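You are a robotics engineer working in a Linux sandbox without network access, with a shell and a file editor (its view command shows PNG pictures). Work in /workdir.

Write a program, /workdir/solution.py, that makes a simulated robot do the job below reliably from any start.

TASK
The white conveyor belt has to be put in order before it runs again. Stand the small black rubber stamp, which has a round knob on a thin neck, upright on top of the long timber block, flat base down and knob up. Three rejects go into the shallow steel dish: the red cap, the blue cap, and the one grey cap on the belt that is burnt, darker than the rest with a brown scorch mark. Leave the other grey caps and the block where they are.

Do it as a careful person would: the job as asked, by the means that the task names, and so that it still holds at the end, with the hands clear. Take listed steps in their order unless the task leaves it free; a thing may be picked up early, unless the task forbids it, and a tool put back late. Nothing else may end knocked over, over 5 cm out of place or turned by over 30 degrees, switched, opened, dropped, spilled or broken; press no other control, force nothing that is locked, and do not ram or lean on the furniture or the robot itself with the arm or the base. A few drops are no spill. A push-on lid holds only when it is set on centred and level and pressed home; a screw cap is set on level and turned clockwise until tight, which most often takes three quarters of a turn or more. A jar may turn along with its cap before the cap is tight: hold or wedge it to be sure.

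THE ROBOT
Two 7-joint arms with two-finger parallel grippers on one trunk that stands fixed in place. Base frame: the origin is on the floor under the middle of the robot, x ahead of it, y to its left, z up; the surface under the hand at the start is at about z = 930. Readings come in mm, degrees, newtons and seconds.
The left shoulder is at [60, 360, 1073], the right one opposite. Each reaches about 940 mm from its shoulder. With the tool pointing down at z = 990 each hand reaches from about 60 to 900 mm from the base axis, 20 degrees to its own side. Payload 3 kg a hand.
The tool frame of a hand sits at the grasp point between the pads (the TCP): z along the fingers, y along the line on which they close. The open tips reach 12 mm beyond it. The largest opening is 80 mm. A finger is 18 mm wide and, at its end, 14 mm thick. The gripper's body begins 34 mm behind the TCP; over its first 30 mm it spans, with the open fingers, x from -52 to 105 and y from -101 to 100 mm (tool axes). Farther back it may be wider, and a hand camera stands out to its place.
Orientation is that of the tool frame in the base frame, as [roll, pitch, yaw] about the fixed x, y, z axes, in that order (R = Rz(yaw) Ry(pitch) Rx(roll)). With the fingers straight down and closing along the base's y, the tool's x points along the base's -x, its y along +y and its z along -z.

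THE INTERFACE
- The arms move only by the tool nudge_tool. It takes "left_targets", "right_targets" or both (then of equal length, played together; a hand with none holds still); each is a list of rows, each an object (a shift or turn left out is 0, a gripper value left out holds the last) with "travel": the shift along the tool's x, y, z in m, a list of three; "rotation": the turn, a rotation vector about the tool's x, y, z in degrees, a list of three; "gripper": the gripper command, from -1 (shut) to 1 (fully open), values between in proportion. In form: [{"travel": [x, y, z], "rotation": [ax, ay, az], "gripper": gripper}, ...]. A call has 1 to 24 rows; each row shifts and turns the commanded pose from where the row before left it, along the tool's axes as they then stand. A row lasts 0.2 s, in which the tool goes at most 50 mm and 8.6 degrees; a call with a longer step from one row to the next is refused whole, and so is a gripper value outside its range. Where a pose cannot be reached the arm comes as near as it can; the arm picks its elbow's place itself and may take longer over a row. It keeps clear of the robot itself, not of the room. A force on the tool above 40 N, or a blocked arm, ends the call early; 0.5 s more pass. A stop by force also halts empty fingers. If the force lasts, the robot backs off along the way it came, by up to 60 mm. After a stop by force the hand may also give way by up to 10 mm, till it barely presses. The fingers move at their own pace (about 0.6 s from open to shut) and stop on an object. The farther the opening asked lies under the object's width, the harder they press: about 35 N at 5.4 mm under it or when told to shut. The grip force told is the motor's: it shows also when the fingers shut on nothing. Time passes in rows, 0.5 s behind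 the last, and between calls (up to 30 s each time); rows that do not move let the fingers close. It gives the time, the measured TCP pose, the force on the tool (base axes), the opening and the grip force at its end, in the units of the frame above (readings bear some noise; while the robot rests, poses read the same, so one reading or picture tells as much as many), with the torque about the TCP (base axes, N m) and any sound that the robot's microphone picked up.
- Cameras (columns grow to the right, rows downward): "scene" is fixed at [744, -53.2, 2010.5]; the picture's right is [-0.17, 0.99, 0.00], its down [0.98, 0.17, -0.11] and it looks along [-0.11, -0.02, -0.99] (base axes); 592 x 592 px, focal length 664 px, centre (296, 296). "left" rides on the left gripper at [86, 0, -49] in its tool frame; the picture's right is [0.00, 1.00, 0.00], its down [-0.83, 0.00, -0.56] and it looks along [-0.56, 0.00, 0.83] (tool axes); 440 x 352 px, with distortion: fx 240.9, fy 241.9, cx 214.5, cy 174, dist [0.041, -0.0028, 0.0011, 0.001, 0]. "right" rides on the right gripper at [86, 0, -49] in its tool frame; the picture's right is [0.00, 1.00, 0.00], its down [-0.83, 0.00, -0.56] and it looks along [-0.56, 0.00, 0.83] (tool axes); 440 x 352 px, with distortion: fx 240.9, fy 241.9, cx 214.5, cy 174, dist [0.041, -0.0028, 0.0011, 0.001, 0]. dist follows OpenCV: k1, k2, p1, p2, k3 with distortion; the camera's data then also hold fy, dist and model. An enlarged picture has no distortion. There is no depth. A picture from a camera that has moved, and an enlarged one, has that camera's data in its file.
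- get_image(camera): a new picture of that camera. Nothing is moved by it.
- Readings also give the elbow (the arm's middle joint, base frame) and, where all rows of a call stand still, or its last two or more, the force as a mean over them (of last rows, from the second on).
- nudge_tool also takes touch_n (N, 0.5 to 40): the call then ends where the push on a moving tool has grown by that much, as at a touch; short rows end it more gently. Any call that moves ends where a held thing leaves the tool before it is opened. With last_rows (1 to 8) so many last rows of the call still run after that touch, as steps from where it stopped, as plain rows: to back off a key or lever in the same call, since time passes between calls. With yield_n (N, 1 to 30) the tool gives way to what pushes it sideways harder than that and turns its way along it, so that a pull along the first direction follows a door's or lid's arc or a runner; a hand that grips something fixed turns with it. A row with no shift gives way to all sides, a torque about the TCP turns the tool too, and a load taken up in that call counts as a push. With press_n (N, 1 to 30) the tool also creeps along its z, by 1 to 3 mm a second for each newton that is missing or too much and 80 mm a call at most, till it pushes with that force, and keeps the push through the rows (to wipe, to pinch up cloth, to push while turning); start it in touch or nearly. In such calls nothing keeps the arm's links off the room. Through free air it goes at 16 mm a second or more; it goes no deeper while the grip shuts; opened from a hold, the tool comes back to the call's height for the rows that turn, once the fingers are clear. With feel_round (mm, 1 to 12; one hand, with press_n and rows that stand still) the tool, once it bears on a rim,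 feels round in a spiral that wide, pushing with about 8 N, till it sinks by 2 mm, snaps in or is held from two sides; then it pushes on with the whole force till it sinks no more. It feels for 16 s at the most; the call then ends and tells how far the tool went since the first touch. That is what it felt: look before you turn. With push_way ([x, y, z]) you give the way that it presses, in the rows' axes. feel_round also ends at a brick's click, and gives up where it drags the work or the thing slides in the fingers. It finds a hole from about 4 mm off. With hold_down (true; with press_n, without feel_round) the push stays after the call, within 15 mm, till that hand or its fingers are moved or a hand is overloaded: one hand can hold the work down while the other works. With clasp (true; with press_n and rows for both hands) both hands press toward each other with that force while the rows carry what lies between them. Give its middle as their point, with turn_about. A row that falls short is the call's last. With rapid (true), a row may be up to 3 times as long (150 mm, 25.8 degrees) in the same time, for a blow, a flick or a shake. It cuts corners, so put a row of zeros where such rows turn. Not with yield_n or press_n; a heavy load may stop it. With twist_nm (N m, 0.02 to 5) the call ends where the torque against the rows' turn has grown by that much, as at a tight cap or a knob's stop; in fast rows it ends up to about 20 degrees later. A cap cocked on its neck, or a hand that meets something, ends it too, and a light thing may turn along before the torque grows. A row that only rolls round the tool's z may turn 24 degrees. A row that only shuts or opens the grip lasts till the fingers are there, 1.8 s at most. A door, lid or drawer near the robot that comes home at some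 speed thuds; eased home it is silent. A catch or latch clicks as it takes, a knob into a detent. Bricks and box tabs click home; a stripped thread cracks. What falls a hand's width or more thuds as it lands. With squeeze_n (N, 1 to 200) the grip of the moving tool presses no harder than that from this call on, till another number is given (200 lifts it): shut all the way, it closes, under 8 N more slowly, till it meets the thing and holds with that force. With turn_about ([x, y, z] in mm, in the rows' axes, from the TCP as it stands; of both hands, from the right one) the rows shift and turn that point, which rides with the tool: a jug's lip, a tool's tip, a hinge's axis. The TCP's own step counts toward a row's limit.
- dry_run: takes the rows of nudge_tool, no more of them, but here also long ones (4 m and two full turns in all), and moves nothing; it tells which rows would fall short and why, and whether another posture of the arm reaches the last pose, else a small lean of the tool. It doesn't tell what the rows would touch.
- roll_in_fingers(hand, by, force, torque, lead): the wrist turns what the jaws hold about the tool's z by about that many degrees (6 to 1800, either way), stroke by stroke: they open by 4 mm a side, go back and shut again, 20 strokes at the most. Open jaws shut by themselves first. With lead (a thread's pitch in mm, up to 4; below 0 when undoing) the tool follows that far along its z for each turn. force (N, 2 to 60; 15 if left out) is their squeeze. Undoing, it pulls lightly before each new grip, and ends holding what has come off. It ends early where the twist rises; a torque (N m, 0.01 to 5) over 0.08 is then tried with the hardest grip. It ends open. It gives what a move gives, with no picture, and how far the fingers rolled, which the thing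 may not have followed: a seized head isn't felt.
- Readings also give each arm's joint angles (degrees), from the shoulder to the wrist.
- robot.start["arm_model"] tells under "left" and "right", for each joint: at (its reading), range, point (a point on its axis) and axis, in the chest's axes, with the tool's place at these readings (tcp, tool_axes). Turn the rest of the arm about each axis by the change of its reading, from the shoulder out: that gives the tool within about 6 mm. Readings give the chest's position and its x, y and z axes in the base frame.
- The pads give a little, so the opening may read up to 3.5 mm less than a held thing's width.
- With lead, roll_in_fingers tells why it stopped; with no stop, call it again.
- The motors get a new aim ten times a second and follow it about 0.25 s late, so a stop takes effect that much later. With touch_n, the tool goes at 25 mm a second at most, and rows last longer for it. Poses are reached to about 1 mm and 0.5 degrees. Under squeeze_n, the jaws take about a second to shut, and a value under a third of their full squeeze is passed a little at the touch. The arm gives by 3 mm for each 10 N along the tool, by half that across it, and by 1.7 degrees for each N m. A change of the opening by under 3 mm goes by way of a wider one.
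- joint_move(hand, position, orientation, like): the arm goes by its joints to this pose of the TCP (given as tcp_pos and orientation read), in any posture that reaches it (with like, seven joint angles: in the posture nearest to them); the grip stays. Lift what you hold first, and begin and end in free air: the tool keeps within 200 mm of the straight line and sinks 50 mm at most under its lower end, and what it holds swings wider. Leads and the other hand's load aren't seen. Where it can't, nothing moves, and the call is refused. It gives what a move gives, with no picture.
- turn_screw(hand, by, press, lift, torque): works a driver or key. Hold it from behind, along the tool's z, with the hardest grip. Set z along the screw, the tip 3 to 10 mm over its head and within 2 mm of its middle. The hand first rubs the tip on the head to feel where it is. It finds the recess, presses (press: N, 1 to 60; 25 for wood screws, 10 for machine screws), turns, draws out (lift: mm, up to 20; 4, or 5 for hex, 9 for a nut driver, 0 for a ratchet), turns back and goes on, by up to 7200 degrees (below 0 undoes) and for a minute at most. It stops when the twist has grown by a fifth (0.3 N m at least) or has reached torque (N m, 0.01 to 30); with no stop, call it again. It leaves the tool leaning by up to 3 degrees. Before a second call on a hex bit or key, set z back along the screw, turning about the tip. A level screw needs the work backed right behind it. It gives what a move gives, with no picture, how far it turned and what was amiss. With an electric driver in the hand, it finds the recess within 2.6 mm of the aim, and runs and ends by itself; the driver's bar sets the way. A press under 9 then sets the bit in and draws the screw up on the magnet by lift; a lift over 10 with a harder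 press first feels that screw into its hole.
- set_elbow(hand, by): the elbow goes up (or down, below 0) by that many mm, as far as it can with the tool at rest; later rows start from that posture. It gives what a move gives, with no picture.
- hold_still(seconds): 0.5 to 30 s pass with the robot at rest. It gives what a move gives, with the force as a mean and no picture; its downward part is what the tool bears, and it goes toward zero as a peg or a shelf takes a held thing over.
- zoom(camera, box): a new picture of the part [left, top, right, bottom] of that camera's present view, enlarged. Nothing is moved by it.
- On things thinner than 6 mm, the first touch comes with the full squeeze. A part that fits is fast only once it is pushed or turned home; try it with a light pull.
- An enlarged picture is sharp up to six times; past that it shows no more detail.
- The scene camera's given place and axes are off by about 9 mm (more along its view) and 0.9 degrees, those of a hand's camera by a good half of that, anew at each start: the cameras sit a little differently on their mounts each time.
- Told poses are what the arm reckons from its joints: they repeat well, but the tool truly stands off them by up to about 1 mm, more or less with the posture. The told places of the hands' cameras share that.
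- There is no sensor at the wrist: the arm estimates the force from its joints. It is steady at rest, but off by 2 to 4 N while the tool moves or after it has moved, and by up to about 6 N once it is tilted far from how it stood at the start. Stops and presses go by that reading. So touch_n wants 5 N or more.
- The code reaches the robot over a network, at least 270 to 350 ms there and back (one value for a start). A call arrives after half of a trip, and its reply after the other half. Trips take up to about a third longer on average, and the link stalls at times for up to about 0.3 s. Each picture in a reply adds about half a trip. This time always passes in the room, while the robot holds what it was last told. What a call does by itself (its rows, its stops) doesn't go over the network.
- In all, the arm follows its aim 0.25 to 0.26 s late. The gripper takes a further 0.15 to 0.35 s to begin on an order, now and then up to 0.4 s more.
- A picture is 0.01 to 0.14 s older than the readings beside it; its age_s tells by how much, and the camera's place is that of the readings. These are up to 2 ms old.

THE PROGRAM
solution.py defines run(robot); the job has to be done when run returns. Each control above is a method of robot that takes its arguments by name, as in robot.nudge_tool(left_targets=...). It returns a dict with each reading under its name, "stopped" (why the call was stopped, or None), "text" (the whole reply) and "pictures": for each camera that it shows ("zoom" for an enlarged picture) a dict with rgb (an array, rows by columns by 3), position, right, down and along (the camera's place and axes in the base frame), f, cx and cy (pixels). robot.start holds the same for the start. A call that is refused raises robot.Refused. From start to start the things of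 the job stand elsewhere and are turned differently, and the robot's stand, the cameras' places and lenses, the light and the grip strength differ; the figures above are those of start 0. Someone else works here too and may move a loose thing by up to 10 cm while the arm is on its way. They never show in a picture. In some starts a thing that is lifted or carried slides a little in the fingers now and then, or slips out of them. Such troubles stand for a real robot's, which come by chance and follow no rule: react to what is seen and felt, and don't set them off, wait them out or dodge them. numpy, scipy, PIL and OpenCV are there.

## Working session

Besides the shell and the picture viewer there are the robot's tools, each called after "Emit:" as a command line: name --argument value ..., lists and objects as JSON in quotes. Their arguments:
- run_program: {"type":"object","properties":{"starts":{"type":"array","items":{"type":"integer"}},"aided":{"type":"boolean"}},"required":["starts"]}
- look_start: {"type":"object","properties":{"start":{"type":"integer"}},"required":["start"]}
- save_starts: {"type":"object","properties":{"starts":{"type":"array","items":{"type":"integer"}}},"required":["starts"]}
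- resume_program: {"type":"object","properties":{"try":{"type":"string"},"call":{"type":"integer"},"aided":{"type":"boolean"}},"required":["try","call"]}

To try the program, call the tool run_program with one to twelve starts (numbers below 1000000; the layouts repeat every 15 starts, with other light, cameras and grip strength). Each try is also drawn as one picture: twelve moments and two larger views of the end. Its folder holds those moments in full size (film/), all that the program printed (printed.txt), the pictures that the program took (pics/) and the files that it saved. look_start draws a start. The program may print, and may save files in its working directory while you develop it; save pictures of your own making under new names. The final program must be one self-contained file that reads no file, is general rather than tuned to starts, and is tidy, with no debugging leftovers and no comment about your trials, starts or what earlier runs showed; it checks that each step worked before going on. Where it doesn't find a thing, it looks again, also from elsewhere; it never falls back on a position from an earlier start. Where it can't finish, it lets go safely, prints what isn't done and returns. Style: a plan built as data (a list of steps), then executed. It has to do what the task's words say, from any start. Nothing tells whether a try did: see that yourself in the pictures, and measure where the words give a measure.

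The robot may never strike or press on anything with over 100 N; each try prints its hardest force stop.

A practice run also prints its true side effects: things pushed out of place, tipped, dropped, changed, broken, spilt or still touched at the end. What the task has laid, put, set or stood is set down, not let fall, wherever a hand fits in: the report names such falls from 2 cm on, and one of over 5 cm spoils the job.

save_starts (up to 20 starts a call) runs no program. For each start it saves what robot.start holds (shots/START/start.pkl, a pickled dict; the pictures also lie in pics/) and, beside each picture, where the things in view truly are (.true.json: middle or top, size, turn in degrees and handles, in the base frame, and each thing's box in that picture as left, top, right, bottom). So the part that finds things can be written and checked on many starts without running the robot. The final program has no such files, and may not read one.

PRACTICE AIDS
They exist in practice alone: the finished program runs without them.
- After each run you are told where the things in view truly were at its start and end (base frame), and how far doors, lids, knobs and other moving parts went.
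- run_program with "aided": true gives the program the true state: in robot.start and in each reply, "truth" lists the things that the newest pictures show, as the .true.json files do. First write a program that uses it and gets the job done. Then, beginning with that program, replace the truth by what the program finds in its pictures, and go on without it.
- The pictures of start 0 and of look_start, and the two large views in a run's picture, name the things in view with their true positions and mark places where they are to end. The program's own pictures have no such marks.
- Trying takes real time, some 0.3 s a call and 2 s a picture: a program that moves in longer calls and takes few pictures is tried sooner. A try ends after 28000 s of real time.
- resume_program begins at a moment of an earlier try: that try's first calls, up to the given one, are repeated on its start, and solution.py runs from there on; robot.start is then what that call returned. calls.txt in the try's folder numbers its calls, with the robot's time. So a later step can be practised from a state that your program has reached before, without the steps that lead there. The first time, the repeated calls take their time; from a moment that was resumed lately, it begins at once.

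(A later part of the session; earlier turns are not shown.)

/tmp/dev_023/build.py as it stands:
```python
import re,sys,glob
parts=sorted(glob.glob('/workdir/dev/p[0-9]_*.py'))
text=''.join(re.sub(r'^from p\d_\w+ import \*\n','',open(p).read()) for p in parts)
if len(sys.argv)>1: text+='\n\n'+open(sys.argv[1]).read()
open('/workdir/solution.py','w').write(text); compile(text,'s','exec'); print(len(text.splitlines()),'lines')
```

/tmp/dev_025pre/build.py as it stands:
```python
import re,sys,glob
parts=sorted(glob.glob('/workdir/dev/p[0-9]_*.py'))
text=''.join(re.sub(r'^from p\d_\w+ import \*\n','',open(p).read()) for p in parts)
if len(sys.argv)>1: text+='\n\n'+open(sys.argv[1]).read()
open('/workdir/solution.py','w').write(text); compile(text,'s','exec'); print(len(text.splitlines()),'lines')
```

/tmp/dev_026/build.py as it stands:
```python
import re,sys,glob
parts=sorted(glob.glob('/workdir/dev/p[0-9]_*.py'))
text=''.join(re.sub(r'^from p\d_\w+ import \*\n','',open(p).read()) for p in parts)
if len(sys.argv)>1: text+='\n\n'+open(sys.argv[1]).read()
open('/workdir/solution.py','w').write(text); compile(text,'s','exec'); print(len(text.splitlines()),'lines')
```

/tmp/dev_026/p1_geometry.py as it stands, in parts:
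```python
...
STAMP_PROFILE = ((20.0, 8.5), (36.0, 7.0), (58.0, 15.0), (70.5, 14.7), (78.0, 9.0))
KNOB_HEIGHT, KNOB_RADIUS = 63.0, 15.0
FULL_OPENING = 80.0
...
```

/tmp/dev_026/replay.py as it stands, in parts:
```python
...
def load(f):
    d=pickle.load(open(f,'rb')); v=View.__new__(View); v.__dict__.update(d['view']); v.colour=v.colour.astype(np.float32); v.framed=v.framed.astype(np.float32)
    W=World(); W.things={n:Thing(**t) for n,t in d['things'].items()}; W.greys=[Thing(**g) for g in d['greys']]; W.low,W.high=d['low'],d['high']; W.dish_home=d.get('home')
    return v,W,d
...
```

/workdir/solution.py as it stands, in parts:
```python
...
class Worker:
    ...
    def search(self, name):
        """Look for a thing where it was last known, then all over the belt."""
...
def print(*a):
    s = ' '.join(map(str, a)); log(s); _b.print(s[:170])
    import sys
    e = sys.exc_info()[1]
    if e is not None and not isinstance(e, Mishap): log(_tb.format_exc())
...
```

```bash
cd /workdir/dev; sed -n 300,500p p7_job.py
```

```text
        self.deliver("belt")

    def set_down(self, release, goal):
        """Lower the held thing till it is felt to stand, let go, and draw the hand back."""
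        rig, load = self.rig, self.load
        rig.glide(load.hand, lifted(release), CARRY_PACE)
        force = SEATING[shape_of(load.name)]
        rig.feel(load.hand, lifted(release, 8), SLOW_PACE, touch_n=force + 3)
        touched = rig.feel(load.hand, lifted(release, -14), FINE_PACE, touch_n=force)
        self.check_hold(may_slide=goal != "block")
        if not touched and goal == "block":
            rig.glide(load.hand, lifted(release), SLOW_PACE)
            self.mislaid.add(goal)
            raise Mishap(f"the {load.name} meets no {goal}")
        self.world.things[load.name].pose = release @ load.hold
        self.let_go(load.hand, RELEASE_OPENINGS[shape_of(load.name)])

    def let_go(self, hand, opening):
        self.rig.grip(hand, opening)
        self.load, pose = None, self.rig.pose(hand)
        self.rig.glide(hand, backed(pose, 30), SLOW_PACE)
        self.rig.glide(hand, backed(pose), CARRY_PACE)

    def recover(self):
        """After a mishap: put down what a hand still holds, and draw low hands back."""
        rig = self.rig
        for _ in range(3):
            with suppress(Exception):
                if self.load:
                    self.check_hold()
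                    self.put_aside()
        if self.load:
            pose = rig.pose(self.load.hand)
            rig.feel(self.load.hand, lifted(pose, BELT_Z - pose[2, 3]), SLOW_PACE, touch_n=6)
            self.lose_track()
        for hand in HANDS:
            if rig.pose(hand)[2, 3] < SAFE_LEVEL - 20:
                with suppress(Mishap):
                    self.let_go(hand, min(rig.opening(hand) + 20, FULL_OPENING))

    def carry_out(self, name, move):
        """Make a move and see where the thing ends. Tells False where the thing had been moved beforehand."""
        if not self.take(name, move):
            return False
        self.deliver(move.goal)
        if not self.spot(name, self.rig.look(move.hand)):
            self.search(name)
        return True

    def make_way(self, name):
        """Bring a cap forward while there is no stamp on the block for the arm to sweep off."""
        self.locate("block", name)
        move = self.planner.lies_past_block(name) and self.planner.move(name, "belt")
        return not move or self.carry_out(name, move)

    def arrived(self, name, goal):
        thing = self.world.things[name]
        if goal == "dish":
            return bool(self.world.in_dish(thing.place))
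        return thing.rest == "standing" and thing.floor == BLOCK_TOP

    def bring(self, name, goal):
        """One try at bringing a thing to its goal, or nearer to it; tells whether it is seen to be there."""
        self.locate(goal, name)
        if not self.arrived(name, goal):
            move = self.planner.next_move(name, goal)
            if move:
                self.carry_out(name, move)
            elif name == "stamp":
                self.rake()
            else:
                unreachable(name)
        return self.arrived(name, goal)

    # ---- raking

    def clear_away(self, places):
        """Move the rejects that lie near these places to free spots, and tell whether any was moved."""
        self.planner.reserved, moved = places, False
        for name in REJECTS:
            cap = self.world.things.get(name)
            near = cap and np.linalg.norm(cap.place - places, axis=1).min() < LANE_WIDTH
            move = near and self.planner.move(name, "belt")
            moved |= bool(move and self.carry_out(name, move))
        return moved

    def rake(self):
        """Clear the stamp's way, sweep it nearer with the empty dish, and see where things then lie."""
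        world, planner = self.world, self.planner
        place = world.things["stamp"].place
        if self.clear_away(place[None]):
            return
        self.locate("dish")
        if world.caps_in_dish():
            raise DeadEnd("the stamp lies out of reach, and the dish is no longer free to serve as a rake")
        stroke = planner.best_stroke()
        if stroke is None:
            raise DeadEnd("the stamp lies out of reach, even for the dish as a rake")
        self.clear_away(stroke.lane)
        fetch = planner.fetch(stroke)
        if fetch is None:
            self.carry_out("dish", planner.move("dish", "belt") or unreachable("dish"))
            fetch = planner.fetch(stroke) or unreachable("dish")
        gate = planner.gate(stroke)
        if self.take("dish", fetch):
            self.sweep(stroke, gate)
            self.put_aside()
            self.stow()
            scene = self.rig.look("scene")
            for name in ("block", *MOVABLE):
                self.spot(name, scene)

    def sweep(self, stroke, gate):
        """Pass the dish low over the stamp, dip it in behind and, unless it has met something, draw it along."""
        rig, planner, hand, stamp = self.rig, self.planner, stroke.hand, self.world.things["stamp"]
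        self.travel(hand, gate, [planner.swung_up(stroke, stroke.start), stroke.start])
        self.check_hold()
        self.mislaid |= {"stamp", "block"}
        rig.feel(hand, planner.swung_up(stroke, stroke.start), CARRY_PACE)
        if not rig.stopped:
            rig.feel(hand, stroke.start, SLOW_PACE, touch_n=12)
        self.check_hold()
        dipped = rig.pose(hand)
        if gap(dipped, stroke.start)[0] < 12:
            rig.feel(hand, shift(stroke.way) @ dipped, SWEEP_PACE)
            stamp.pose = shift((rig.pose(hand) - dipped)[:3, 3] * [1, 1, 0]) @ stamp.pose
            self.check_hold()
            rig.glide(hand, shift(-8 * unit(stroke.way)) @ rig.pose(hand), SLOW_PACE)
        rig.glide(hand, planner.swung_up(stroke, rig.pose(hand)), CARRY_PACE)
        rig.glide(hand, gate, CARRY_PACE)
        self.check_hold()

    def return_dish(self):
        """One try at putting the dish back, if it has served as a rake; tells whether it is seen to be in its place."""
        self.locate("dish")
        if self.dish_borrowed:
            self.carry_out("dish", self.planner.next_move("dish", "home") or unreachable("dish"))
        return not self.dish_borrowed

    def review(self):
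        """Look at all four things again, so that any that is out of place is fetched once more."""
        self.stow()
        scene = self.rig.look("scene")
        for name in ("dish", "stamp", *REJECTS):
            thing = self.world.things.get(name)
            seen = thing is not None and scene.sees(thing.place[None]).all()
            if not (seen and self.spot(name, self.rig.enlarge(scene, thing.place, 240))):
                self.mislaid.add(name)


@dataclass
class Step:
    what: str
    action: object
    arguments: tuple = ()


TIDYING = [
    Step("stand the stamp on the block", Worker.bring, ("stamp", "block")),
    Step("leave the dish in its place", Worker.return_dish),
    *(Step(f"put the {name} into the dish", Worker.bring, (name, "dish")) for name in REJECTS),
]
PLAN = [
    Step("survey the belt", Worker.survey),
    Step("pick out the burnt cap", Worker.pick_out_burnt_cap),
    *(Step(f"have the {name} on the near side of the block", Worker.make_way, (name,)) for name in REJECTS),
    *TIDYING,
    Step("look the work over", Worker.review),
    *TIDYING,
    Step("draw the hands clear", Worker.stow),
]


def execute(worker, step):
    """Try a step till it works, and tell whether it did. A step that has more to do tells False."""
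    patience = PATIENCE
    for _ in range(ATTEMPTS):
        try:
            if step.action(worker, *step.arguments) in (True, None):
                return True
        except Exception as trouble:
            print(f"Trying to {step.what}: {trouble}")
            if isinstance(trouble, Hindrance):
                worker.planner.hindered[trouble.hand].append(trouble.pose)
            with suppress(Exception):
                worker.recover()
            patience -= getattr(trouble, "weight", DeadEnd.weight)
            if patience <= 0:
                break
    return False


def run(robot):
    worker = Worker(robot)
    done = {step.what: execute(worker, step) for step in PLAN}
    undone = [what for what, worked in done.items() if not worked]
    print("Not done: " + "; ".join(undone) if undone else "All done.")
```

```bash
cd /workdir/dev; sed -i 's/^KNOB_HEIGHT, KNOB_RADIUS = 63.0, 15.0$/KNOB_HEIGHT = 63.0/' p1_geometry.py; python3 build.py; python3 - <<'E'
import ast,re,collections
src=open('/workdir/solution.py').read()
t=ast.parse(src)
names=set()
for n in ast.walk(t):
    if isinstance(n,(ast.FunctionDef,ast.ClassDef)): names.add(n.name)
for n in t.body:
    if isinstance(n,ast.Assign):
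        for x in ast.walk(n.targets[0]):
            if isinstance(x,ast.Name): names.add(x.id)
    if isinstance(n,(ast.Import,ast.ImportFrom)):
        for a in n.names: names.add(a.asname or a.name)
for k in sorted(names):
    c=len(re.findall(r'\b'+k+r'\b',src))
    if c<2: print('unused',k)
print(max(len(l) for l in src.splitlines()))
print([l for l in src.splitlines() if re.search(r'open\(|pickle|truth|DEBUG|start \d|run \d',l)])
E
cat ../runs/030_start181/printed.txt | head -60; echo ------; cat ../runs/030_start190/printed.txt | head -60; ls ../runs/030_start190 | head -20
```

```text
1984 lines
120
[]
Trying to stand the stamp on the block: the dish has slipped out of the fingers
Trying to stand the stamp on the block: the dish has slipped out of the fingers
Trying to stand the stamp on the block: the right hand has lost what it held
All done.
------
Trying to stand the stamp on the block: the dish has slipped out of the fingers
All done.
calls.txt
film
film.png
log.txt
pics
printed.txt
solution.py
stroke078.pkl
stroke107.pkl
stroke134.pkl
stroke162.pkl
stroke199.pkl
stroke227.pkl
trace.pkl
view004.pkl
view008.pkl
view011.pkl
view014.pkl
view017.pkl
view020.pkl
```

```bash
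cd /workdir/runs; cut -c1-200 030_start190/log.txt | grep -v -i "spot\|look" | head -120
```

```text
50: stroke left way [-157. -257.] cost 14.9 slack 2 skip 88 65s
50: stroke left way [-123. -207.] cost 15.5 slack 2 skip 78 63s
50: stroke right None 26s
50: take burnt cap right belt 0.4
59:   held 35.2
63:   let go burnt cap [0.4 0.7 1.8] 34.9
67: take dish left home 4.8
78:   held 4.2
82:   rake {'touch_n': 12} False [0.9 0.2] [-1.0, 0.8, -1.3]
89:   rake {'touch_n': 12.0} False [1.  0.3] [0.0, 0.6, 0.7]
90:   let go dish [ 0.2 -0.7  9.2] 3.8
97: stroke right way [-222.  -98.] cost 6.9 slack 3 skip 38 22s
97: stroke right None 17s
97: stroke left way [-17. -48.] cost 14.7 slack 15 skip 68 17s
97: take dish right home 3.8
107:   held 4.5
115:   rake {'touch_n': 12.0} False [0.3 0.5] [-0.3, 1.5, -3.0]
116:   let go dish [ 1.  -0.7  2.2] 4.5
124: stroke right way [-219.  -96.] cost 6.7 slack 4 skip 38 12s
124: stroke right way [-10. -50.] cost 15.1 slack 7 skip 68 14s
124: stroke left way [-20. -51.] cost 14.8 slack 14 skip 68 18s
124: take dish right home 3.6
134:   held 4.8
138:   rake {'touch_n': 12} True [39.6  2.4] [-0.3, 0.7, -3.7]
143:   rake {'touch_n': 12.0} False [0.8 0.3] [-0.6, 1.5, -2.8]
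144:   let go dish [ 0.5 -1.1  4.6] 4.8
152: stroke right way [-220.  -93.] cost 6.9 slack 3 skip 38 17s
152: stroke right way [-219.  -74.] cost 7.0 slack 2 skip 38 15s
152: stroke left way [-18. -47.] cost 14.7 slack 14 skip 68 16s
152: take dish right home 3.8
162:   held 3.2
167: Trying to stand the stamp on the block: the dish has slipped out of the fingers
186: stroke right None 13s
186: stroke right None 13s
186: stroke left way [-18. -50.] cost 14.3 slack 15 skip 68 18s
186: take dish left home 3.5
199:   held 2.6
203:   rake {'touch_n': 12} False [0.4 0.2] [-0.4, -0.8, -2.6]
210:   rake {'touch_n': 12.0} False [0.6 0.3] [-0.6, -0.2, -2.2]
211:   let go dish [-0.1  0.1  5. ] 2.6
218: stroke right way [-237.  102.] cost 6.4 slack 25 skip 48 12s
218: stroke right way [-236.   95.] cost 6.5 slack 32 skip 38 12s
218: stroke left way [-11. -49.] cost 16.9 slack 19 skip 78 19s
218: take dish right home 2.3
227:   held 4.8
231:   rake {'touch_n': 12} False [0.6 0.5] [-0.2, 0.3, -1.6]
238:   rake {'touch_n': 12.0} False [0.6 0.3] [-1.1, 3.1, -3.7]
239:   let go dish [-0.5 -1.4  4.1] 4.8
246: take stamp right belt 4.9
255:   held 19.5
261:   let go stamp [ 0.  -0.2  0.2] 19.5
265: take stamp left block 0.3
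277:   held 29.1
284:   let go stamp [-0.9 -0.5  0.9] 29.1
292: take red cap right dish 0.7
303:   held 39.7
312:   let go red cap [ 0.1  0.7 -1.5] 39.7
316: take blue cap left dish 2.0
329:   held 39.0
335:   let go blue cap [-0.3  0.6 -0.8] 38.7
339: take burnt cap right dish 1.1
351:   held 37.4
360:   let go burnt cap [ 0.1  0.1 -1.8] 37.4
372: All done.
372: real 2177 s
```

```bash
cd /workdir/runs; sed -n '100,146p' 030_start190/calls.txt | cut -c1-260; cat /tmp/tr.py; cat ../dev/hook.py
```

```text
100 283.1 s joint_move
101 285.2 s joint_move
102 286.7 s nudge_tool
103 287.0 s get_image
104 289.2 s nudge_tool
105 291.2 s nudge_tool
106 293.1 s nudge_tool
107 295.3 s nudge_tool
108 295.7 s dry_run
109 300.4 s nudge_tool
110 304.3 s nudge_tool
111 305.7 s nudge_tool
112 309.2 s nudge_tool
113 309.6 s dry_run
114 314.2 s nudge_tool
115 316.1 s nudge_tool
116 318.8 s nudge_tool
117 320.9 s nudge_tool
118 323.2 s nudge_tool
119 324.5 s nudge_tool
120 326.9 s nudge_tool
121 329.1 s joint_move
122 331.4 s joint_move
123 334.3 s joint_move
124 334.7 s get_image
125 367.5 s nudge_tool
126 369.7 s joint_move
127 371.9 s joint_move
128 374.2 s joint_move
129 375.7 s nudge_tool
130 376.1 s get_image
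131 378.0 s nudge_tool
132 380.1 s nudge_tool
133 382.2 s nudge_tool
134 384.3 s nudge_tool
135 384.7 s dry_run
136 389.1 s nudge_tool
137 392.0 s nudge_tool
138 393.4 s nudge_tool
139 394.9 s nudge_tool
140 397.7 s nudge_tool
141 398.1 s dry_run
142 402.6 s nudge_tool
143 404.5 s nudge_tool
144 406.9 s nudge_tool
145 409.2 s nudge_tool
146 411.4 s nudge_tool
import pickle,sys,numpy as np
np.set_printoptions(precision=1,suppress=True,linewidth=220)
tr=pickle.load(open('/workdir/runs/%s/trace.pkl'%sys.argv[1],'rb'))
h=sys.argv[2];a,b=int(sys.argv[3]),int(sys.argv[4])
for n,name,r in tr:
    if a<=n<=b:
        print(n,name[:5],np.array(r[h+'_tcp_pos']),np.array(r[h+'_orientation']),'w',r[h+'_width'],'F',np.array(r[h+'_contact_force']),'J',np.array(r[h+'_joint angles']).round(), 'elb',np.array(r[h+'_elbow']).round(), r['stopped'])
import pickle, time as _time, traceback as _tb, builtins as _b
_run = run
_W = [None]
def log(*a):
    open('log.txt', 'a').write('%s: %s\n' % (_W[0] and _W[0].rig.robot.n, ' '.join(map(str, a))))
def print(*a):
    s = ' '.join(map(str, a)); log(s); _b.print(s[:170])
    import sys
    e = sys.exc_info()[1]
    if e is not None and not isinstance(e, Mishap): log(_tb.format_exc())
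class _Spy:
    def __init__(self, robot): self.r = robot; self.start = robot.start; self.Refused = robot.Refused; self.n = 0; self.truth = robot.start.get('truth'); self.trace = []
    def __getattr__(self, name):
        def call(**kw):
            try: out = getattr(self.r, name)(**kw)
            except self.r.Refused as e:
                log('   [refused]', name, str(e)[:60]); raise
            self.n += 1
            if out.get('truth') and out.get('pictures'): self.truth = out['truth']
            if name in ('nudge_tool', 'joint_move'):
                self.trace.append((self.n, name, {k: v for k, v in out.items() if k not in ('pictures', 'text', 'truth', 'arm_model')}))
            return out
        return call
def _wrap(cls, name, after):
    f = getattr(cls, name)
    def g(self, *a, **k):
        t = _time.time(); r = f(self, *a, **k); after(self, r, _time.time() - t, *a); return r
    setattr(cls, name, g)
def _saw(self, v, t, *a):
    c = dict(v.__dict__, rgb=None, colour=v.colour.astype(np.float16), framed=v.framed.astype(np.float16)); W = _W[0].world
    pickle.dump(dict(view=c, n=self.robot.n, things={n: t.__dict__ for n, t in W.things.items()}, greys=[g.__dict__ for g in W.greys], low=W.low, high=W.high, home=W.dish_home, mounts=self.mounts,
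                     load=_W[0].load and _W[0].load.__dict__, poses={h: self.pose(h) for h in HANDS}, joints={h: self.joints(h) for h in HANDS}, truth=self.robot.truth), open('view%03d.pkl' % self.robot.n, 'wb'))
_wrap(Rig, 'look', _saw)
def _spotted(self, r, t, name, view):
    th = self.world.things.get(name)
    log('  spot', name, view.camera, '%s %s %.2f%s' % (th.place.round().astype(int), th.rest[:4], th.quality, ' yaw %.0f' % twist(th.pose) if name == 'dish' else '') if r else '-')
_wrap(Worker, 'spot', _spotted)
_wrap(Worker, 'survey', lambda s, r, t: log('survey', s.world.low, s.world.high, {n: th.place[:2].round().astype(int).tolist() for n, th in s.world.things.items()}, len(s.world.greys)))
_take = Worker.take
def _spy_take(self, name, move):
    log('take', name, move.hand, move.goal, '%.1f' % move.cost); r = _take(self, name, move)
    if r: log('  held', self.load.width)
    return r
Worker.take = _spy_take
_letgo = Worker.let_go
def _spy_letgo(self, hand, opening):
    if self.load: log('  let go', self.load.name, ((self.rig.pose(hand) @ self.load.hold)[:3, 3] - self.world.things[self.load.name].place).round(1), self.rig.opening(hand))
    _letgo(self, hand, opening)
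Worker.let_go = _spy_letgo
_wrap(RakePlanner, 'stroke', lambda s, r, t, hand: log('stroke', hand, r and 'way %s cost %.1f slack %.0f skip %.0f' % (r.way[:2].round(), r.cost, s.arms[hand].slack(r.start), r.skip), '%.0fs' % t))
_wrap(Worker, 'fly', lambda s, r, t, hand, goal: s.carried(hand) and log('  FLEW with', s.load.name))
_feel = Rig.feel
def _spy_feel(self, hand, goal, pace, **k):
    r = _feel(self, hand, goal, pace, **k)
    if k.get('touch_n', 0) > 10: log('  rake', k, bool(r), np.round(gap(self.pose(hand), goal), 1), self.reading[hand + '_contact_force'])
    return r
Rig.feel = _spy_feel
_init = Worker.__init__
def _spy_init(self, robot): _W[0] = self; _init(self, robot)
Worker.__init__ = _spy_init
def run(robot):
    np.set_printoptions(precision=1, suppress=True, linewidth=200); t0 = _time.time(); spy = _Spy(robot)
    try: _run(spy)
    finally: pickle.dump(spy.trace, open('trace.pkl', 'wb'))
    log('real %.0f s' % (_time.time() - t0))
_sweep = Worker.sweep
def _spy_sweep(self, stroke, gate):
    n0 = self.rig.robot.n; W = self.world
    d = dict(things={n: dict(t.__dict__, pose=t.pose.copy()) for n, t in W.things.items()}, hand=stroke.hand, start=stroke.start, way=stroke.way, hold=self.load.hold, cost=stroke.cost, n0=n0)
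    try: _sweep(self, stroke, gate)
    finally: pickle.dump(dict(d, n1=self.rig.robot.n), open('stroke%03d.pkl' % n0, 'wb'))
Worker.sweep = _spy_sweep
```

View /workdir/runs/030_start190/film.png

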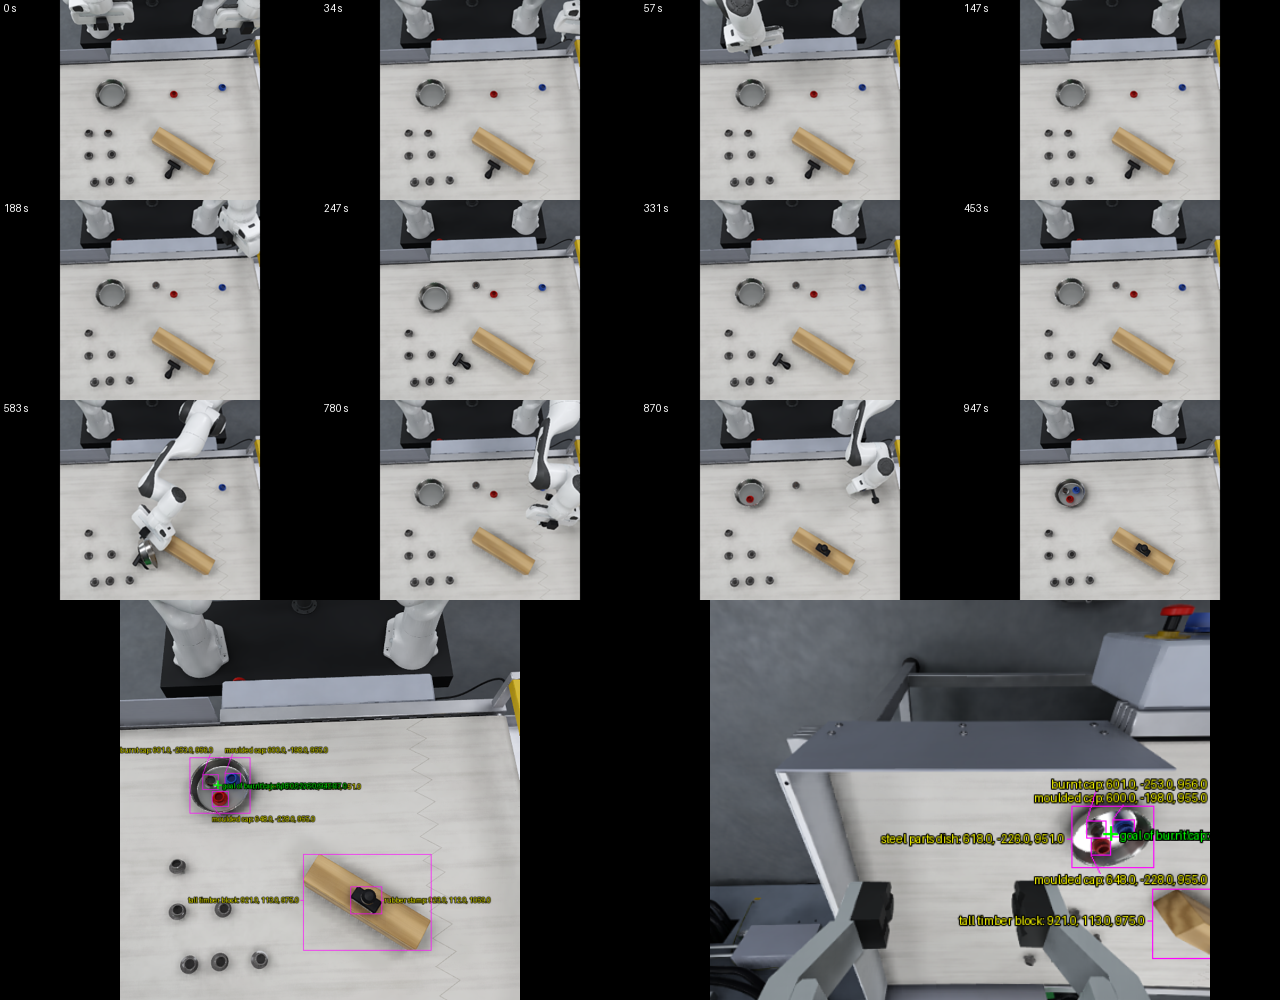

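```bash
cd /workdir/dev; ./py /tmp/tr.py 030_start190 right 105 116 | cut -c1-330; echo; ./py /tmp/tr.py 030_start190 right 133 143 | cut -c1-330; echo;  ./py /tmp/tr.py 030_start190 right 161 168 | cut -c1-330; ./py - <<'E'
import pickle,numpy as np
np.set_printoptions(precision=1,suppress=True,linewidth=200)
for n in (107,134,162):
    d=pickle.load(open('/workdir/runs/030_start190/stroke%03d.pkl'%n,'rb'))
    print(n,d['start'][:3,3],d['way'],d['things']['stamp']['pose'][:3,3],d['n1'])
E
```

```text
105 nudge [ 628.1 -274.4  968.3] [-160.8   27.5   -0.1] w 29.8 F [-0.4  0.7 -0.6] J [  -6.   26.    9.   97.   17.   84. -178.] elb [ 273. -369. 1320.] None
106 nudge [ 628.6 -274.3  968.8] [-160.1   27.5   -0.4] w 4.5 F [1.2 3.1 0.1] J [  -6.   26.    9.   97.   18.   84. -178.] elb [ 273. -369. 1320.] None
107 nudge [ 628.2 -275.1  996.9] [-161.1   27.7   -0.3] w 4.5 F [ 0.5  1.7 -5.4] J [  -6.   25.    9.   95.   17.   87. -177.] elb [ 266. -369. 1326.] None
109 nudge [ 748.8 -225.  1076.2] [138.5 -63.3  40.8] w 4.5 F [-1.  -0.4 -3. ] J [  31.   16.  -23.  108. -138.   16.  -49.] elb [ 212. -304. 1356.] None
110 nudge [ 964.5 -130.  1086.2] [140.5 -62.3  38.3] w 4.5 F [ 0.3  0.9 -2.9] J [  14.   64.   -2.   40.  -61.   18. -130.] elb [ 371. -284. 1138.] stopped in row 9 (right hand): the arm was blocked (forearm on something outside); the commanded pose is now the measured one
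111 nudge [ 962.9 -130.3 1124.2] [138.6 -64.4  40. ] w 4.5 F [ 0.5 -0.1 -4. ] J [  14.   61.   -2.   40.  -61.   18. -130.] elb [ 368. -285. 1152.] None
112 nudge [ 748.7 -226.6 1077.8] [138.2 -63.2  40.7] w 4.5 F [ 0.3  0.5 -3.7] J [  33.   16.  -24.  108. -137.   16.  -50.] elb [ 211. -303. 1357.] None
114 nudge [ 608.3 -292.2  997.9] [-160.6   27.5    0. ] w 4.5 F [-1.5  1.8 -4.6] J [  -3.   21.    3.  100.   18.   86. -180.] elb [ 249. -364. 1339.] None
115 nudge [ 608.6 -293.2  976.1] [-161.    27.6   -0.7] w 4.5 F [-0.3  1.5 -3. ] J [  -3.   22.    3.  102.   18.   84. -181.] elb [ 255. -365. 1335.] None
116 nudge [ 609.4 -294.8  969.1] [-159.7   27.3    0.5] w 4.5 F [-2.3 -1.3  0.8] J [  -3.   23.    4.  102.   19.   83. -182.] elb [ 258. -366. 1332.] stopped in row 9 (right hand): the force on the tool changed by as much as was asked; the commanded pose now lies on the row's line, as far along as the tool got

133 nudge [ 612.2 -294.8  969.2] [-160.2   27.8    6.1] w 4.8 F [-0.1  2.3  0. ] J [  -6.   25.    7.   99.   15.   86. -184.] elb [ 267. -370. 1325.] None
134 nudge [ 610.1 -295.2  997.1] [-161.3   27.4    6.9] w 4.8 F [-1.8  1.9 -6.1] J [  -6.   22.    8.   98.   14.   89. -184.] elb [ 257. -368. 1333.] None
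136 nudge [ 751.8 -222.7 1078.8] [135.7 -62.3  42.2] w 4.8 F [-0.4 -1.6 -3.8] J [  24.   15.  -14.  109. -132.   18.  -57.] elb [ 214. -314. 1357.] None
137 nudge [ 968.9 -127.4 1081.7] [136.5 -61.9  41.7] w 4.8 F [-0.3 -0.3 -1.9] J [  13.   68.    2.   32.  -64.   21. -133.] elb [ 375. -283. 1112.] None
138 nudge [ 968.2 -127.4 1080.1] [137.6 -61.8  40.6] w 4.8 F [-0.3  0.7 -3.7] J [  13.   68.    2.   34.  -64.   21. -132.] elb [ 375. -284. 1115.] stopped in row 3 (right hand): the arm was blocked (forearm on something outside); the commanded pose is now the measured one
139 nudge [ 967.3 -128.  1117.7] [135.3 -63.6  42.6] w 4.8 F [-0.6  0.6 -2.7] J [  13.   66.    2.   34.  -64.   21. -133.] elb [ 373. -284. 1129.] None
140 nudge [ 752.5 -223.4 1077.5] [135.9 -62.3  42.1] w 4.8 F [ 0.7  0.7 -2.8] J [  27.   16.  -17.  109. -133.   18.  -56.] elb [ 214. -310. 1356.] None
142 nudge [ 617.  -293.8  998. ] [-160.9   27.1    6.4] w 4.8 F [ 0.2  1.4 -3.5] J [  -4.   23.    5.   96.   15.   89. -184.] elb [ 261. -366. 1330.] None
143 nudge [ 617.1 -295.   976.8] [-160.4   27.6    6.6] w 4.8 F [-0.6  1.5 -2.8] J [  -4.   25.    6.   97.   15.   87. -185.] elb [ 268. -367. 1325.] None

161 nudge [ 608.9 -295.4  968.6] [-160.6   26.1    4.3] w 3.2 F [-0.5  3.7  1.6] J [  -5.   23.    7.  102.   16.   83. -184.] elb [ 258. -369. 1332.] None
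162 nudge [ 606.8 -296.2  997.6] [-161.6   25.9    4.1] w 3.2 F [-0.2  1.  -5.1] J [  -5.   20.    7.  101.   15.   86. -183.] elb [ 247. -368. 1341.] None
164 nudge [ 752.5 -219.2 1074.6] [137.  -64.7  42.1] w 3.2 F [-1.3 -0.2 -3.3] J [  29.   16.  -19.  108. -139.   18.  -48.] elb [ 215. -305. 1355.] None
165 nudge [ 968.8 -126.6 1073.1] [137.8 -63.3  41.1] w 2.9 F [-1.2  0.9 -2.6] J [  13.   68.    0.   34.  -64.   19. -129.] elb [ 375. -285. 1112.] stopped in row 9 (right hand): the arm was blocked (forearm on something outside); the commanded pose is now the measured one
166 nudge [ 968.3 -127.1 1113.7] [135.8 -65.5  42.9] w 2.9 F [-0.4  1.9 -3. ] J [  13.   66.    0.   33.  -64.   19. -130.] elb [ 374. -285. 1125.] None
167 nudge [ 751.5 -218.4 1075.9] [136.3 -65.   42.8] w 0.0 F [-0.3  1.4 -0.2] J [  31.   16.  -21.  109. -140.   18.  -47.] elb [ 213. -303. 1356.] None
168 nudge [ 751.4 -218.4 1075.4] [135.5 -64.6  43.5] w 19.8 F [-0.6  0.8 -0.4] J [  31.   16.  -21.  109. -139.   18.  -48.] elb [ 213. -302. 1355.] None
107 [ 970.  -127.9 1038.6] [-222.2  -98.4    0. ] [942.6 -98.6 945. ] 112
134 [ 969.4 -127.1 1040.5] [-218.6  -95.7    0. ] [942.6 -98.6 945. ] 140
162 [ 970.7 -126.1 1036.6] [-219.9  -93.2    0. ] [942.8 -98.6 945. ] 167
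```

```bash
cd /workdir/dev; cat > /tmp/blk.py <<'E'
import pickle,glob,numpy as np,re
np.set_printoptions(precision=0,suppress=True,linewidth=220)
for f in sorted(glob.glob('/workdir/runs/*/trace.pkl')):
    tr=pickle.load(open(f,'rb'))
    for n,name,r in tr:
        s=r['stopped']
        if s and 'as much as was asked' not in s:
            h='right' if 'right' in s else 'left'
            print(f.split('/')[-2],int(f.split('/')[-2].split('start')[1])%15,n,name[:5],h,np.array(r[h+'_tcp_pos']),'elb',np.array(r[h+'_elbow']),re.sub(r'; the comm.*','',s)[:110])
E
./py /tmp/blk.py; ls /workdir/runs | wc -l; ls /workdir/runs/*/trace.pkl | wc -l
```

```text
019_start40 10 145 nudge right [ 791.  -92. 1047.] elb [ 354. -473. 1159.] stopped in row 7 (right hand): the arm was blocked
019_start43 13 99 nudge left [ 539. -257. 1202.] elb [ 255.  177. 1261.] stopped in row 1 (left hand): the held thing left the tool
020_start46 1 106 nudge left [ 860.  -30. 1177.] elb [ 320.  259. 1242.] stopped in row 5 (left hand): the held thing left the tool
020_start46 1 914 nudge right [626. 103. 947.] elb [ 288. -219. 1259.] stopped in row 2 (right hand): the force on the tool passed its limit at 40 N (the readings are from after the
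020_start46 1 949 nudge right [620. 100. 975.] elb [ 258. -198. 1276.] stopped in row 3 (right hand): the held thing left the tool
020_start50 5 143 joint right [ 755. -346. 1201.] elb [ 271. -327. 1320.] stopped (right hand): the held thing left the tool
020_start50 5 163 nudge right [ 659. -314. 1157.] elb [ 276. -318. 1315.] stopped in row 8 (right hand): the held thing left the tool
020_start50 5 287 joint right [ 344. -537. 1316.] elb [ -43. -296. 1376.] stopped (right hand): the held thing left the tool
020_start58 13 58 joint left [ 631. -121. 1202.] elb [ 264.  229. 1292.] stopped (left hand): the held thing left the tool
020_start65 5 76 joint left [ 648. -242. 1233.] elb [ 233.  169. 1274.] stopped (left hand): the held thing left the tool
020_start65 5 101 nudge right [ 887.   26. 1212.] elb [ 369. -303. 1162.] stopped in row 6 (right hand): the arm was blocked (forearm on something outside)
020_start65 5 104 joint right [ 657. -138. 1197.] elb [ 171. -321. 1377.] stopped (right hand): the held thing left the tool
020_start65 5 224 joint right [ 356. -537. 1312.] elb [ -36. -302. 1380.] stopped (right hand): the held thing left the tool
020_start80 5 57 nudge left [ 617. -286. 1163.] elb [ 248.  158. 1248.] stopped in row 8 (left hand): the held thing left the tool
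020_start80 5 79 joint left [ 732. -201. 1213.] elb [ 276.  191. 1251.] stopped (left hand): the held thing left the tool
020_start80 5 103 joint left [ 824.   -7. 1295.] elb [ 290.  260. 1282.] stopped (left hand): the held thing left the tool
020_start80 5 192 nudge right [ 696. -347. 1012.] elb [ 237. -360. 1347.] stopped in row 7 (right hand): the held thing left the tool
020_start85 10 99 joint left [ 700. -140. 1217.] elb [ 281.  225. 1272.] stopped (left hand): the held thing left the tool
020_start85 10 121 joint left [ 674. -126. 1200.] elb [ 274.  225. 1280.] stopped (left hand): the held thing left the tool
020_start85 10 143 nudge left [ 671. -128. 1171.] elb [ 281.  235. 1278.] stopped in row 8 (left hand): the held thing left the tool
020_start85 10 209 nudge right [935. -93. 999.] elb [ 358. -245. 1143.] stopped in row 1 (right hand): the held thing left the tool
020_start95 5 58 nudge left [ 631. -303. 1057.] elb [ 265.  142. 1203.] stopped in row 4 (left hand): the held thing left the tool
020_start95 5 82 joint left [ 742. -190. 1215.] elb [ 278.  196. 1252.] stopped (left hand): the held thing left the tool
020_start95 5 150 joint left [ 801. -127. 1224.] elb [ 303.  219. 1240.] stopped (left hand): the held thing left the tool
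020_start95 5 179 joint left [ 802.  -74. 1199.] elb [ 291.  215. 1252.] stopped (left hand): the held thing left the tool
020_start95 5 207 joint right [ 841.  -75. 1296.] elb [ 283. -249. 1284.] stopped (right hand): the held thing left the tool
020_start95 5 269 nudge left [ 874.   -2. 1232.] elb [ 322.  264. 1244.] stopped in row 1 (left hand): the held thing left the tool
020_start95 5 298 joint right [ 892.  -56. 1219.] elb [ 314. -234. 1236.] stopped (right hand): the held thing left the tool
020_start95 5 1226 joint right [ 574. -214. 1233.] elb [ 111. -337. 1394.] stopped (right hand): the held thing left the tool
023_start40 10 55 nudge right [ 817. -234.  946.] elb [ 335. -321. 1245.] stopped in row 1 (right hand): the force on the tool passed its limit at 40 N (the readings are from after the
023_start40 10 150 nudge right [ 920. -193. 1044.] elb [ 348. -313. 1219.] stopped in row 9 (right hand): the held thing left the tool
023_start43 13 124 nudge left [ 492. -112. 1000.] elb [ 162.  250. 1363.] stopped in row 8 (left hand): the held thing left the tool
023_start43 13 461 nudge left [570.  50. 976.] elb [ 217.  283. 1349.] stopped in row 1 (left hand): the held thing left the tool
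023_start46 1 80 nudge left [ 875.   58. 1058.] elb [ 343.  319. 1231.] stopped in row 8 (left hand): the held thing left the tool
023_start80 5 81 nudge left [ 824. -106. 1027.] elb [ 326.  203. 1180.] stopped in row 14 (left hand): the held thing left the tool
024_start106 1 107 nudge right [737. -78. 982.] elb [ 246. -225. 1305.] stopped in row 10 (right hand): the held thing left the tool
024_start106 1 322 nudge right [ 658.   -7. 1025.] elb [ 272. -244. 1293.] stopped in row 4 (right hand): the held thing left the tool
024_start109 4 130 nudge right [ 610. -471. 1005.] elb [ 186. -361. 1374.] stopped in row 4 (right hand): the held thing left the tool
024_start115 10 78 nudge left [ 658. -163. 1037.] elb [ 237.  199. 1296.] stopped in row 9 (left hand): the held thing left the tool
024_start115 10 110 nudge left [ 598. -154. 1001.] elb [ 212.  200. 1314.] stopped in row 24 (left hand): the held thing left the tool
024_start118 13 138 nudge left [539. -54. 978.] elb [ 217.  265. 1343.] stopped in row 8 (left hand): the held thing left the tool
024_start91 1 105 nudge left [ 735.  -94. 1019.] elb [ 277.  225. 1276.] stopped in row 6 (left hand): the held thing left the tool
024_start91 1 255 nudge left [ 593.  -31. 1154.] elb [ 247.  225. 1304.] stopped in row 8 (left hand): the held thing left the tool
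025_start136 1 134 joint left [ 767.  171. 1222.] elb [ 302.  338. 1291.] stopped (left hand): the held thing left the tool
025_start136 1 156 nudge left [665. 200. 977.] elb [ 297.  313. 1293.] stopped in row 7 (left hand): the held thing left the tool
025_start140 5 229 nudge right [ 806. -199. 1161.] elb [ 299. -281. 1281.] stopped in row 8 (right hand): the held thing left the tool
025_start140 5 323 nudge right [ 661. -358. 1004.] elb [ 211. -341. 1362.] stopped in row 5 (right hand): the held thing left the tool
025_start144 9 58 nudge left [ 825.  274. 1148.] elb [ 316.  352. 1276.] stopped in row 8 (left hand): the held thing left the tool
025_start146 11 62 joint left [ 771.   18. 1188.] elb [ 320.  284. 1255.] stopped (left hand): the held thing left the tool
026_start154 4 58 nudge right [ 574. -122. 1102.] elb [ 166. -320. 1379.] stopped in row 5 (right hand): the held thing left the tool
026_start155 5 57 nudge left [ 631. -265. 1018.] elb [ 233.  139. 1239.] stopped in row 7 (left hand): the held thing left the tool
026_start155 5 92 nudge left [ 609. -302.  996.] elb [ 258.  143. 1216.] stopped in row 14 (left hand): the held thing left the tool
026_start155 5 139 nudge left [ 730.  194. 1039.] elb [ 249.  331. 1338.] stopped in row 8 (left hand): the held thing left the tool
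026_start159 9 82 nudge right [ 562. -249. 1006.] elb [ 134. -345. 1391.] stopped in row 11 (right hand): the held thing left the tool
026_start160 10 101 nudge left [ 699. -145. 1044.] elb [ 252.  186. 1271.] stopped in row 9 (left hand): the held thing left the tool
026_start160 10 223 nudge right [ 656. -248.  998.] elb [ 249. -372. 1339.] stopped in row 18 (right hand): the held thing left the tool
026_start160 10 256 nudge left [ 758.  -51. 1121.] elb [ 285.  216. 1261.] stopped in row 10 (left hand): the held thing left the tool
026_start163 13 116 nudge left [ 709.   83. 1102.] elb [ 197.  263. 1353.] stopped in row 11 (left hand): the held thing left the tool
026_start163 13 149 nudge right [ 711.   11. 1097.] elb [ 200. -231. 1338.] stopped in row 1 (right hand): the held thing left the tool
027_start169 4 127 nudge right [ 692. -112. 1097.] elb [ 253. -260. 1316.] stopped in row 4 (right hand): the held thing left the tool
027_start179 14 99 nudge left [ 725. -112. 1128.] elb [ 241.  210. 1300.] stopped in row 7 (left hand): the held thing left the tool
027_start179 14 169 nudge left [829. 324. 945.] elb [ 320.  359. 1271.] stopped in row 6 (left hand): the force on the tool passed its limit at 40 N (the readings are from after the 
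027_start179 14 188 nudge left [ 845.  370. 1071.] elb [ 344.  386. 1233.] stopped in row 4 (left hand): the held thing left the tool
029_start12 12 52 nudge right [593. -58. 977.] elb [ 223. -310. 1351.] stopped in row 8 (right hand): the held thing left the tool
029_start12 12 166 nudge left [ 583.  -61. 1067.] elb [ 243.  198. 1289.] stopped in row 1 (left hand): the held thing left the tool
029_start7 7 163 nudge left [609.  62. 979.] elb [ 220.  294. 1350.] stopped in row 4 (left hand): the held thing left the tool
030_start181 1 102 nudge left [ 872.   57. 1098.] elb [ 335.  322. 1246.] stopped in row 10 (left hand): the held thing left the tool
030_start181 1 195 nudge right [ 673.   54. 1106.] elb [ 225. -281. 1344.] stopped in row 19 (right hand): the held thing left the tool
030_start182 2 60 nudge right [ 840. -156. 1119.] elb [ 331. -291. 1242.] stopped in row 7 (right hand): the held thing left the tool
030_start190 10 110 nudge right [ 964. -130. 1086.] elb [ 371. -284. 1138.] stopped in row 9 (right hand): the arm was blocked (forearm on something outside)
030_start190 10 138 nudge right [ 968. -127. 1080.] elb [ 375. -284. 1115.] stopped in row 3 (right hand): the arm was blocked (forearm on something outside)
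030_start190 10 165 nudge right [ 969. -127. 1073.] elb [ 375. -285. 1112.] stopped in row 9 (right hand): the arm was blocked (forearm on something outside)
142
96
```

```bash
cd /workdir; ls; ls runs/030_start190/film runs/030_start190/pics | head -60; cat dev/top.py dev/replay.py | head -80; grep survey runs/030*/log.txt | cut -c1-120
```

```text
dev
pics
runs
shots
solution.py
start0
runs/030_start190/film:
00_0s.png
01_34s.png
02_57s.png
03_147s.png
04_188s.png
05_247s.png
06_331s.png
07_453s.png
08_583s.png
09_780s.png
10_870s.png
11_947s.png

runs/030_start190/pics:
000_left.json
000_left.png
000_right.json
000_right.png
000_scene.json
000_scene.png
005_scene.json
005_scene.png
010_left.json
010_left.png
013_left.json
013_left.png
017_left.json
017_left.png
021_left.json
021_left.png
025_left.json
025_left.png
035_right.json
035_right.png
039_right.json
039_right.png
043_right.json
043_right.png
047_right.json
047_right.png
051_right.json
051_right.png
058_scene.json
058_scene.png
059_zoom.json
059_zoom.png
060_zoom.json
060_zoom.png
061_zoom.json
061_zoom.png
062_zoom.json
062_zoom.png
063_zoom.json
063_zoom.png
069_right.json
069_right.png
084_right.json
084_right.png
092_left.json
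from replay import *
def top(W,extra=(),k=1.2,lo=(560,-330),hi=(1100,420)):
    im=np.full((int((hi[0]-lo[0])*k),int((hi[1]-lo[1])*k),3),245,np.uint8)
    px=lambda p:np.round((p[...,[1,0]]-[lo[1],lo[0]])*k*8).astype(np.int32)
    col={'block':(90,160,210),'stamp':(20,20,20),'dish':(170,170,170),'red cap':(0,0,220),'blue cap':(220,60,0),'burnt cap':(30,60,100)}
    for n,t in list(W.things.items())+[('g',g) for g in W.greys]:
        for part in SHAPES[t.shape]: cv2.fillConvexPoly(im,cv2.convexHull(px(apply(t.pose,part))),col.get(n,(130,130,130)),cv2.LINE_AA,3)
    for shape,pose,c in extra:
        for part in SHAPES[shape]: cv2.polylines(im,[cv2.convexHull(px(apply(pose,part)))],True,c,1,cv2.LINE_AA,3)
    return im
import sys; sys.path.insert(0,'/workdir/dev')
import pickle,glob,time
from p7_job import *
np.set_printoptions(precision=1,suppress=True,linewidth=200)
def load(f):
    d=pickle.load(open(f,'rb')); v=View.__new__(View); v.__dict__.update(d['view']); v.colour=v.colour.astype(np.float32); v.framed=v.framed.astype(np.float32)
    W=World(); W.things={n:Thing(**t) for n,t in d['things'].items()}; W.greys=[Thing(**g) for g in d['greys']]; W.low,W.high=d['low'],d['high']; W.dish_home=d.get('home')
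    return v,W,d
def picture(v,things=(),k=1):
    im=np.clip(v.colour[:,:,::-1]*215,0,255).astype(np.uint8).copy(); im[~v.free]=im[~v.free]//2+np.array([0,0,90],np.uint8)
    im=cv2.resize(im,None,fx=k,fy=k,interpolation=cv2.INTER_CUBIC)
    for th in things:
        for part in SHAPES[th.shape]:
            px=(v.project(apply(th.pose,part))+0.5)*k-0.5; cv2.polylines(im,[cv2.convexHull(np.round(np.clip(px,-5e3,5e3)*8).astype(np.int32))],True,(0,200,0),1,shift=3)
    return im
def sheet(ims,fn='/tmp/d.png',cols=4,h=352):
    ims=[cv2.resize(im,(int(im.shape[1]*h/im.shape[0]),h)) for im in ims]; w=max(im.shape[1] for im in ims)
    ims=[np.pad(im,((0,0),(0,w-im.shape[1]),(0,0))) for im in ims]
    while len(ims)%cols: ims.append(ims[0]*0)
    cv2.imwrite(fn,np.vstack([np.hstack(ims[k:k+cols]) for k in range(0,len(ims),cols)]))
```

```bash
cd /workdir/dev; grep -h survey ../runs/030_start190/log.txt ../runs/020_start65/log.txt | cut -c1-160; ls ../runs/030_start190/pics | tr '\n' ' '; ./py - <<'E'
import cv2,numpy as np
d='/workdir/runs/030_start190/pics/'
ims=[cv2.imread(d+f) for f in ['005_scene.png','025_left.png','051_right.png','047_right.png','021_left.png','000_right.png']]
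h=440
ims=[cv2.resize(i,(int(i.shape[1]*h/i.shape[0]),h)) for i in ims]
w=max(i.shape[1] for i in ims)
ims=[np.pad(i,((0,0),(0,w-i.shape[1]),(0,0))) for i in ims]
cv2.imwrite('/tmp/d.png',np.vstack([np.hstack(ims[:3]),np.hstack(ims[3:])]))
E
```

```text
000_left.json 000_left.png 000_right.json 000_right.png 000_scene.json 000_scene.png 005_scene.json 005_scene.png 010_left.json 010_left.png 013_left.json 013_left.png 017_left.json 017_left.png 021_left.json 021_left.png 025_left.json 025_left.png 035_right.json 035_right.png 039_right.json 039_right.png 043_right.json 043_right.png 047_right.json 047_right.png 051_right.json 051_right.png 058_scene.json 058_scene.png 059_zoom.json 059_zoom.png 060_zoom.json 060_zoom.png 061_zoom.json 061_zoom.png 062_zoom.json 062_zoom.png 063_zoom.json 063_zoom.png 069_right.json 069_right.png 084_right.json 084_right.png 092_left.json 092_left.png 120_scene.json 120_scene.png 127_right.json 127_right.png 151_scene.json 151_scene.png 158_right.json 158_right.png 182_scene.json 182_scene.png 189_right.json 189_right.png 207_scene.json 207_scene.png 211_right.json 211_right.png 218_right.json 218_right.png 228_left.json 228_left.png 252_scene.json 252_scene.png 258_right.json 258_right.png 282_scene.json 282_scene.png 287_right.json 287_right.png 302_right.json 302_right.png 310_left.json 310_left.png 320_scene.json 320_scene.png 326_left.json 326_left.png 330_left.json 330_left.png 337_right.json 337_right.png 348_right.json 348_right.png 355_right.json 355_right.png 364_left.json 364_left.png 372_left.json 372_left.png 379_left.json 379_left.png 387_right.json 387_right.png 398_right.json 398_right.png 405_right.json 405_right.png 408_scene.json 408_scene.png 409_zoom.json 409_zoom.png 410_zoom.json 410_zoom.png 411_zoom.json 411_zoom.png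 412_zoom.json 412_zoom.png 413_zoom.json 413_zoom.png 
```

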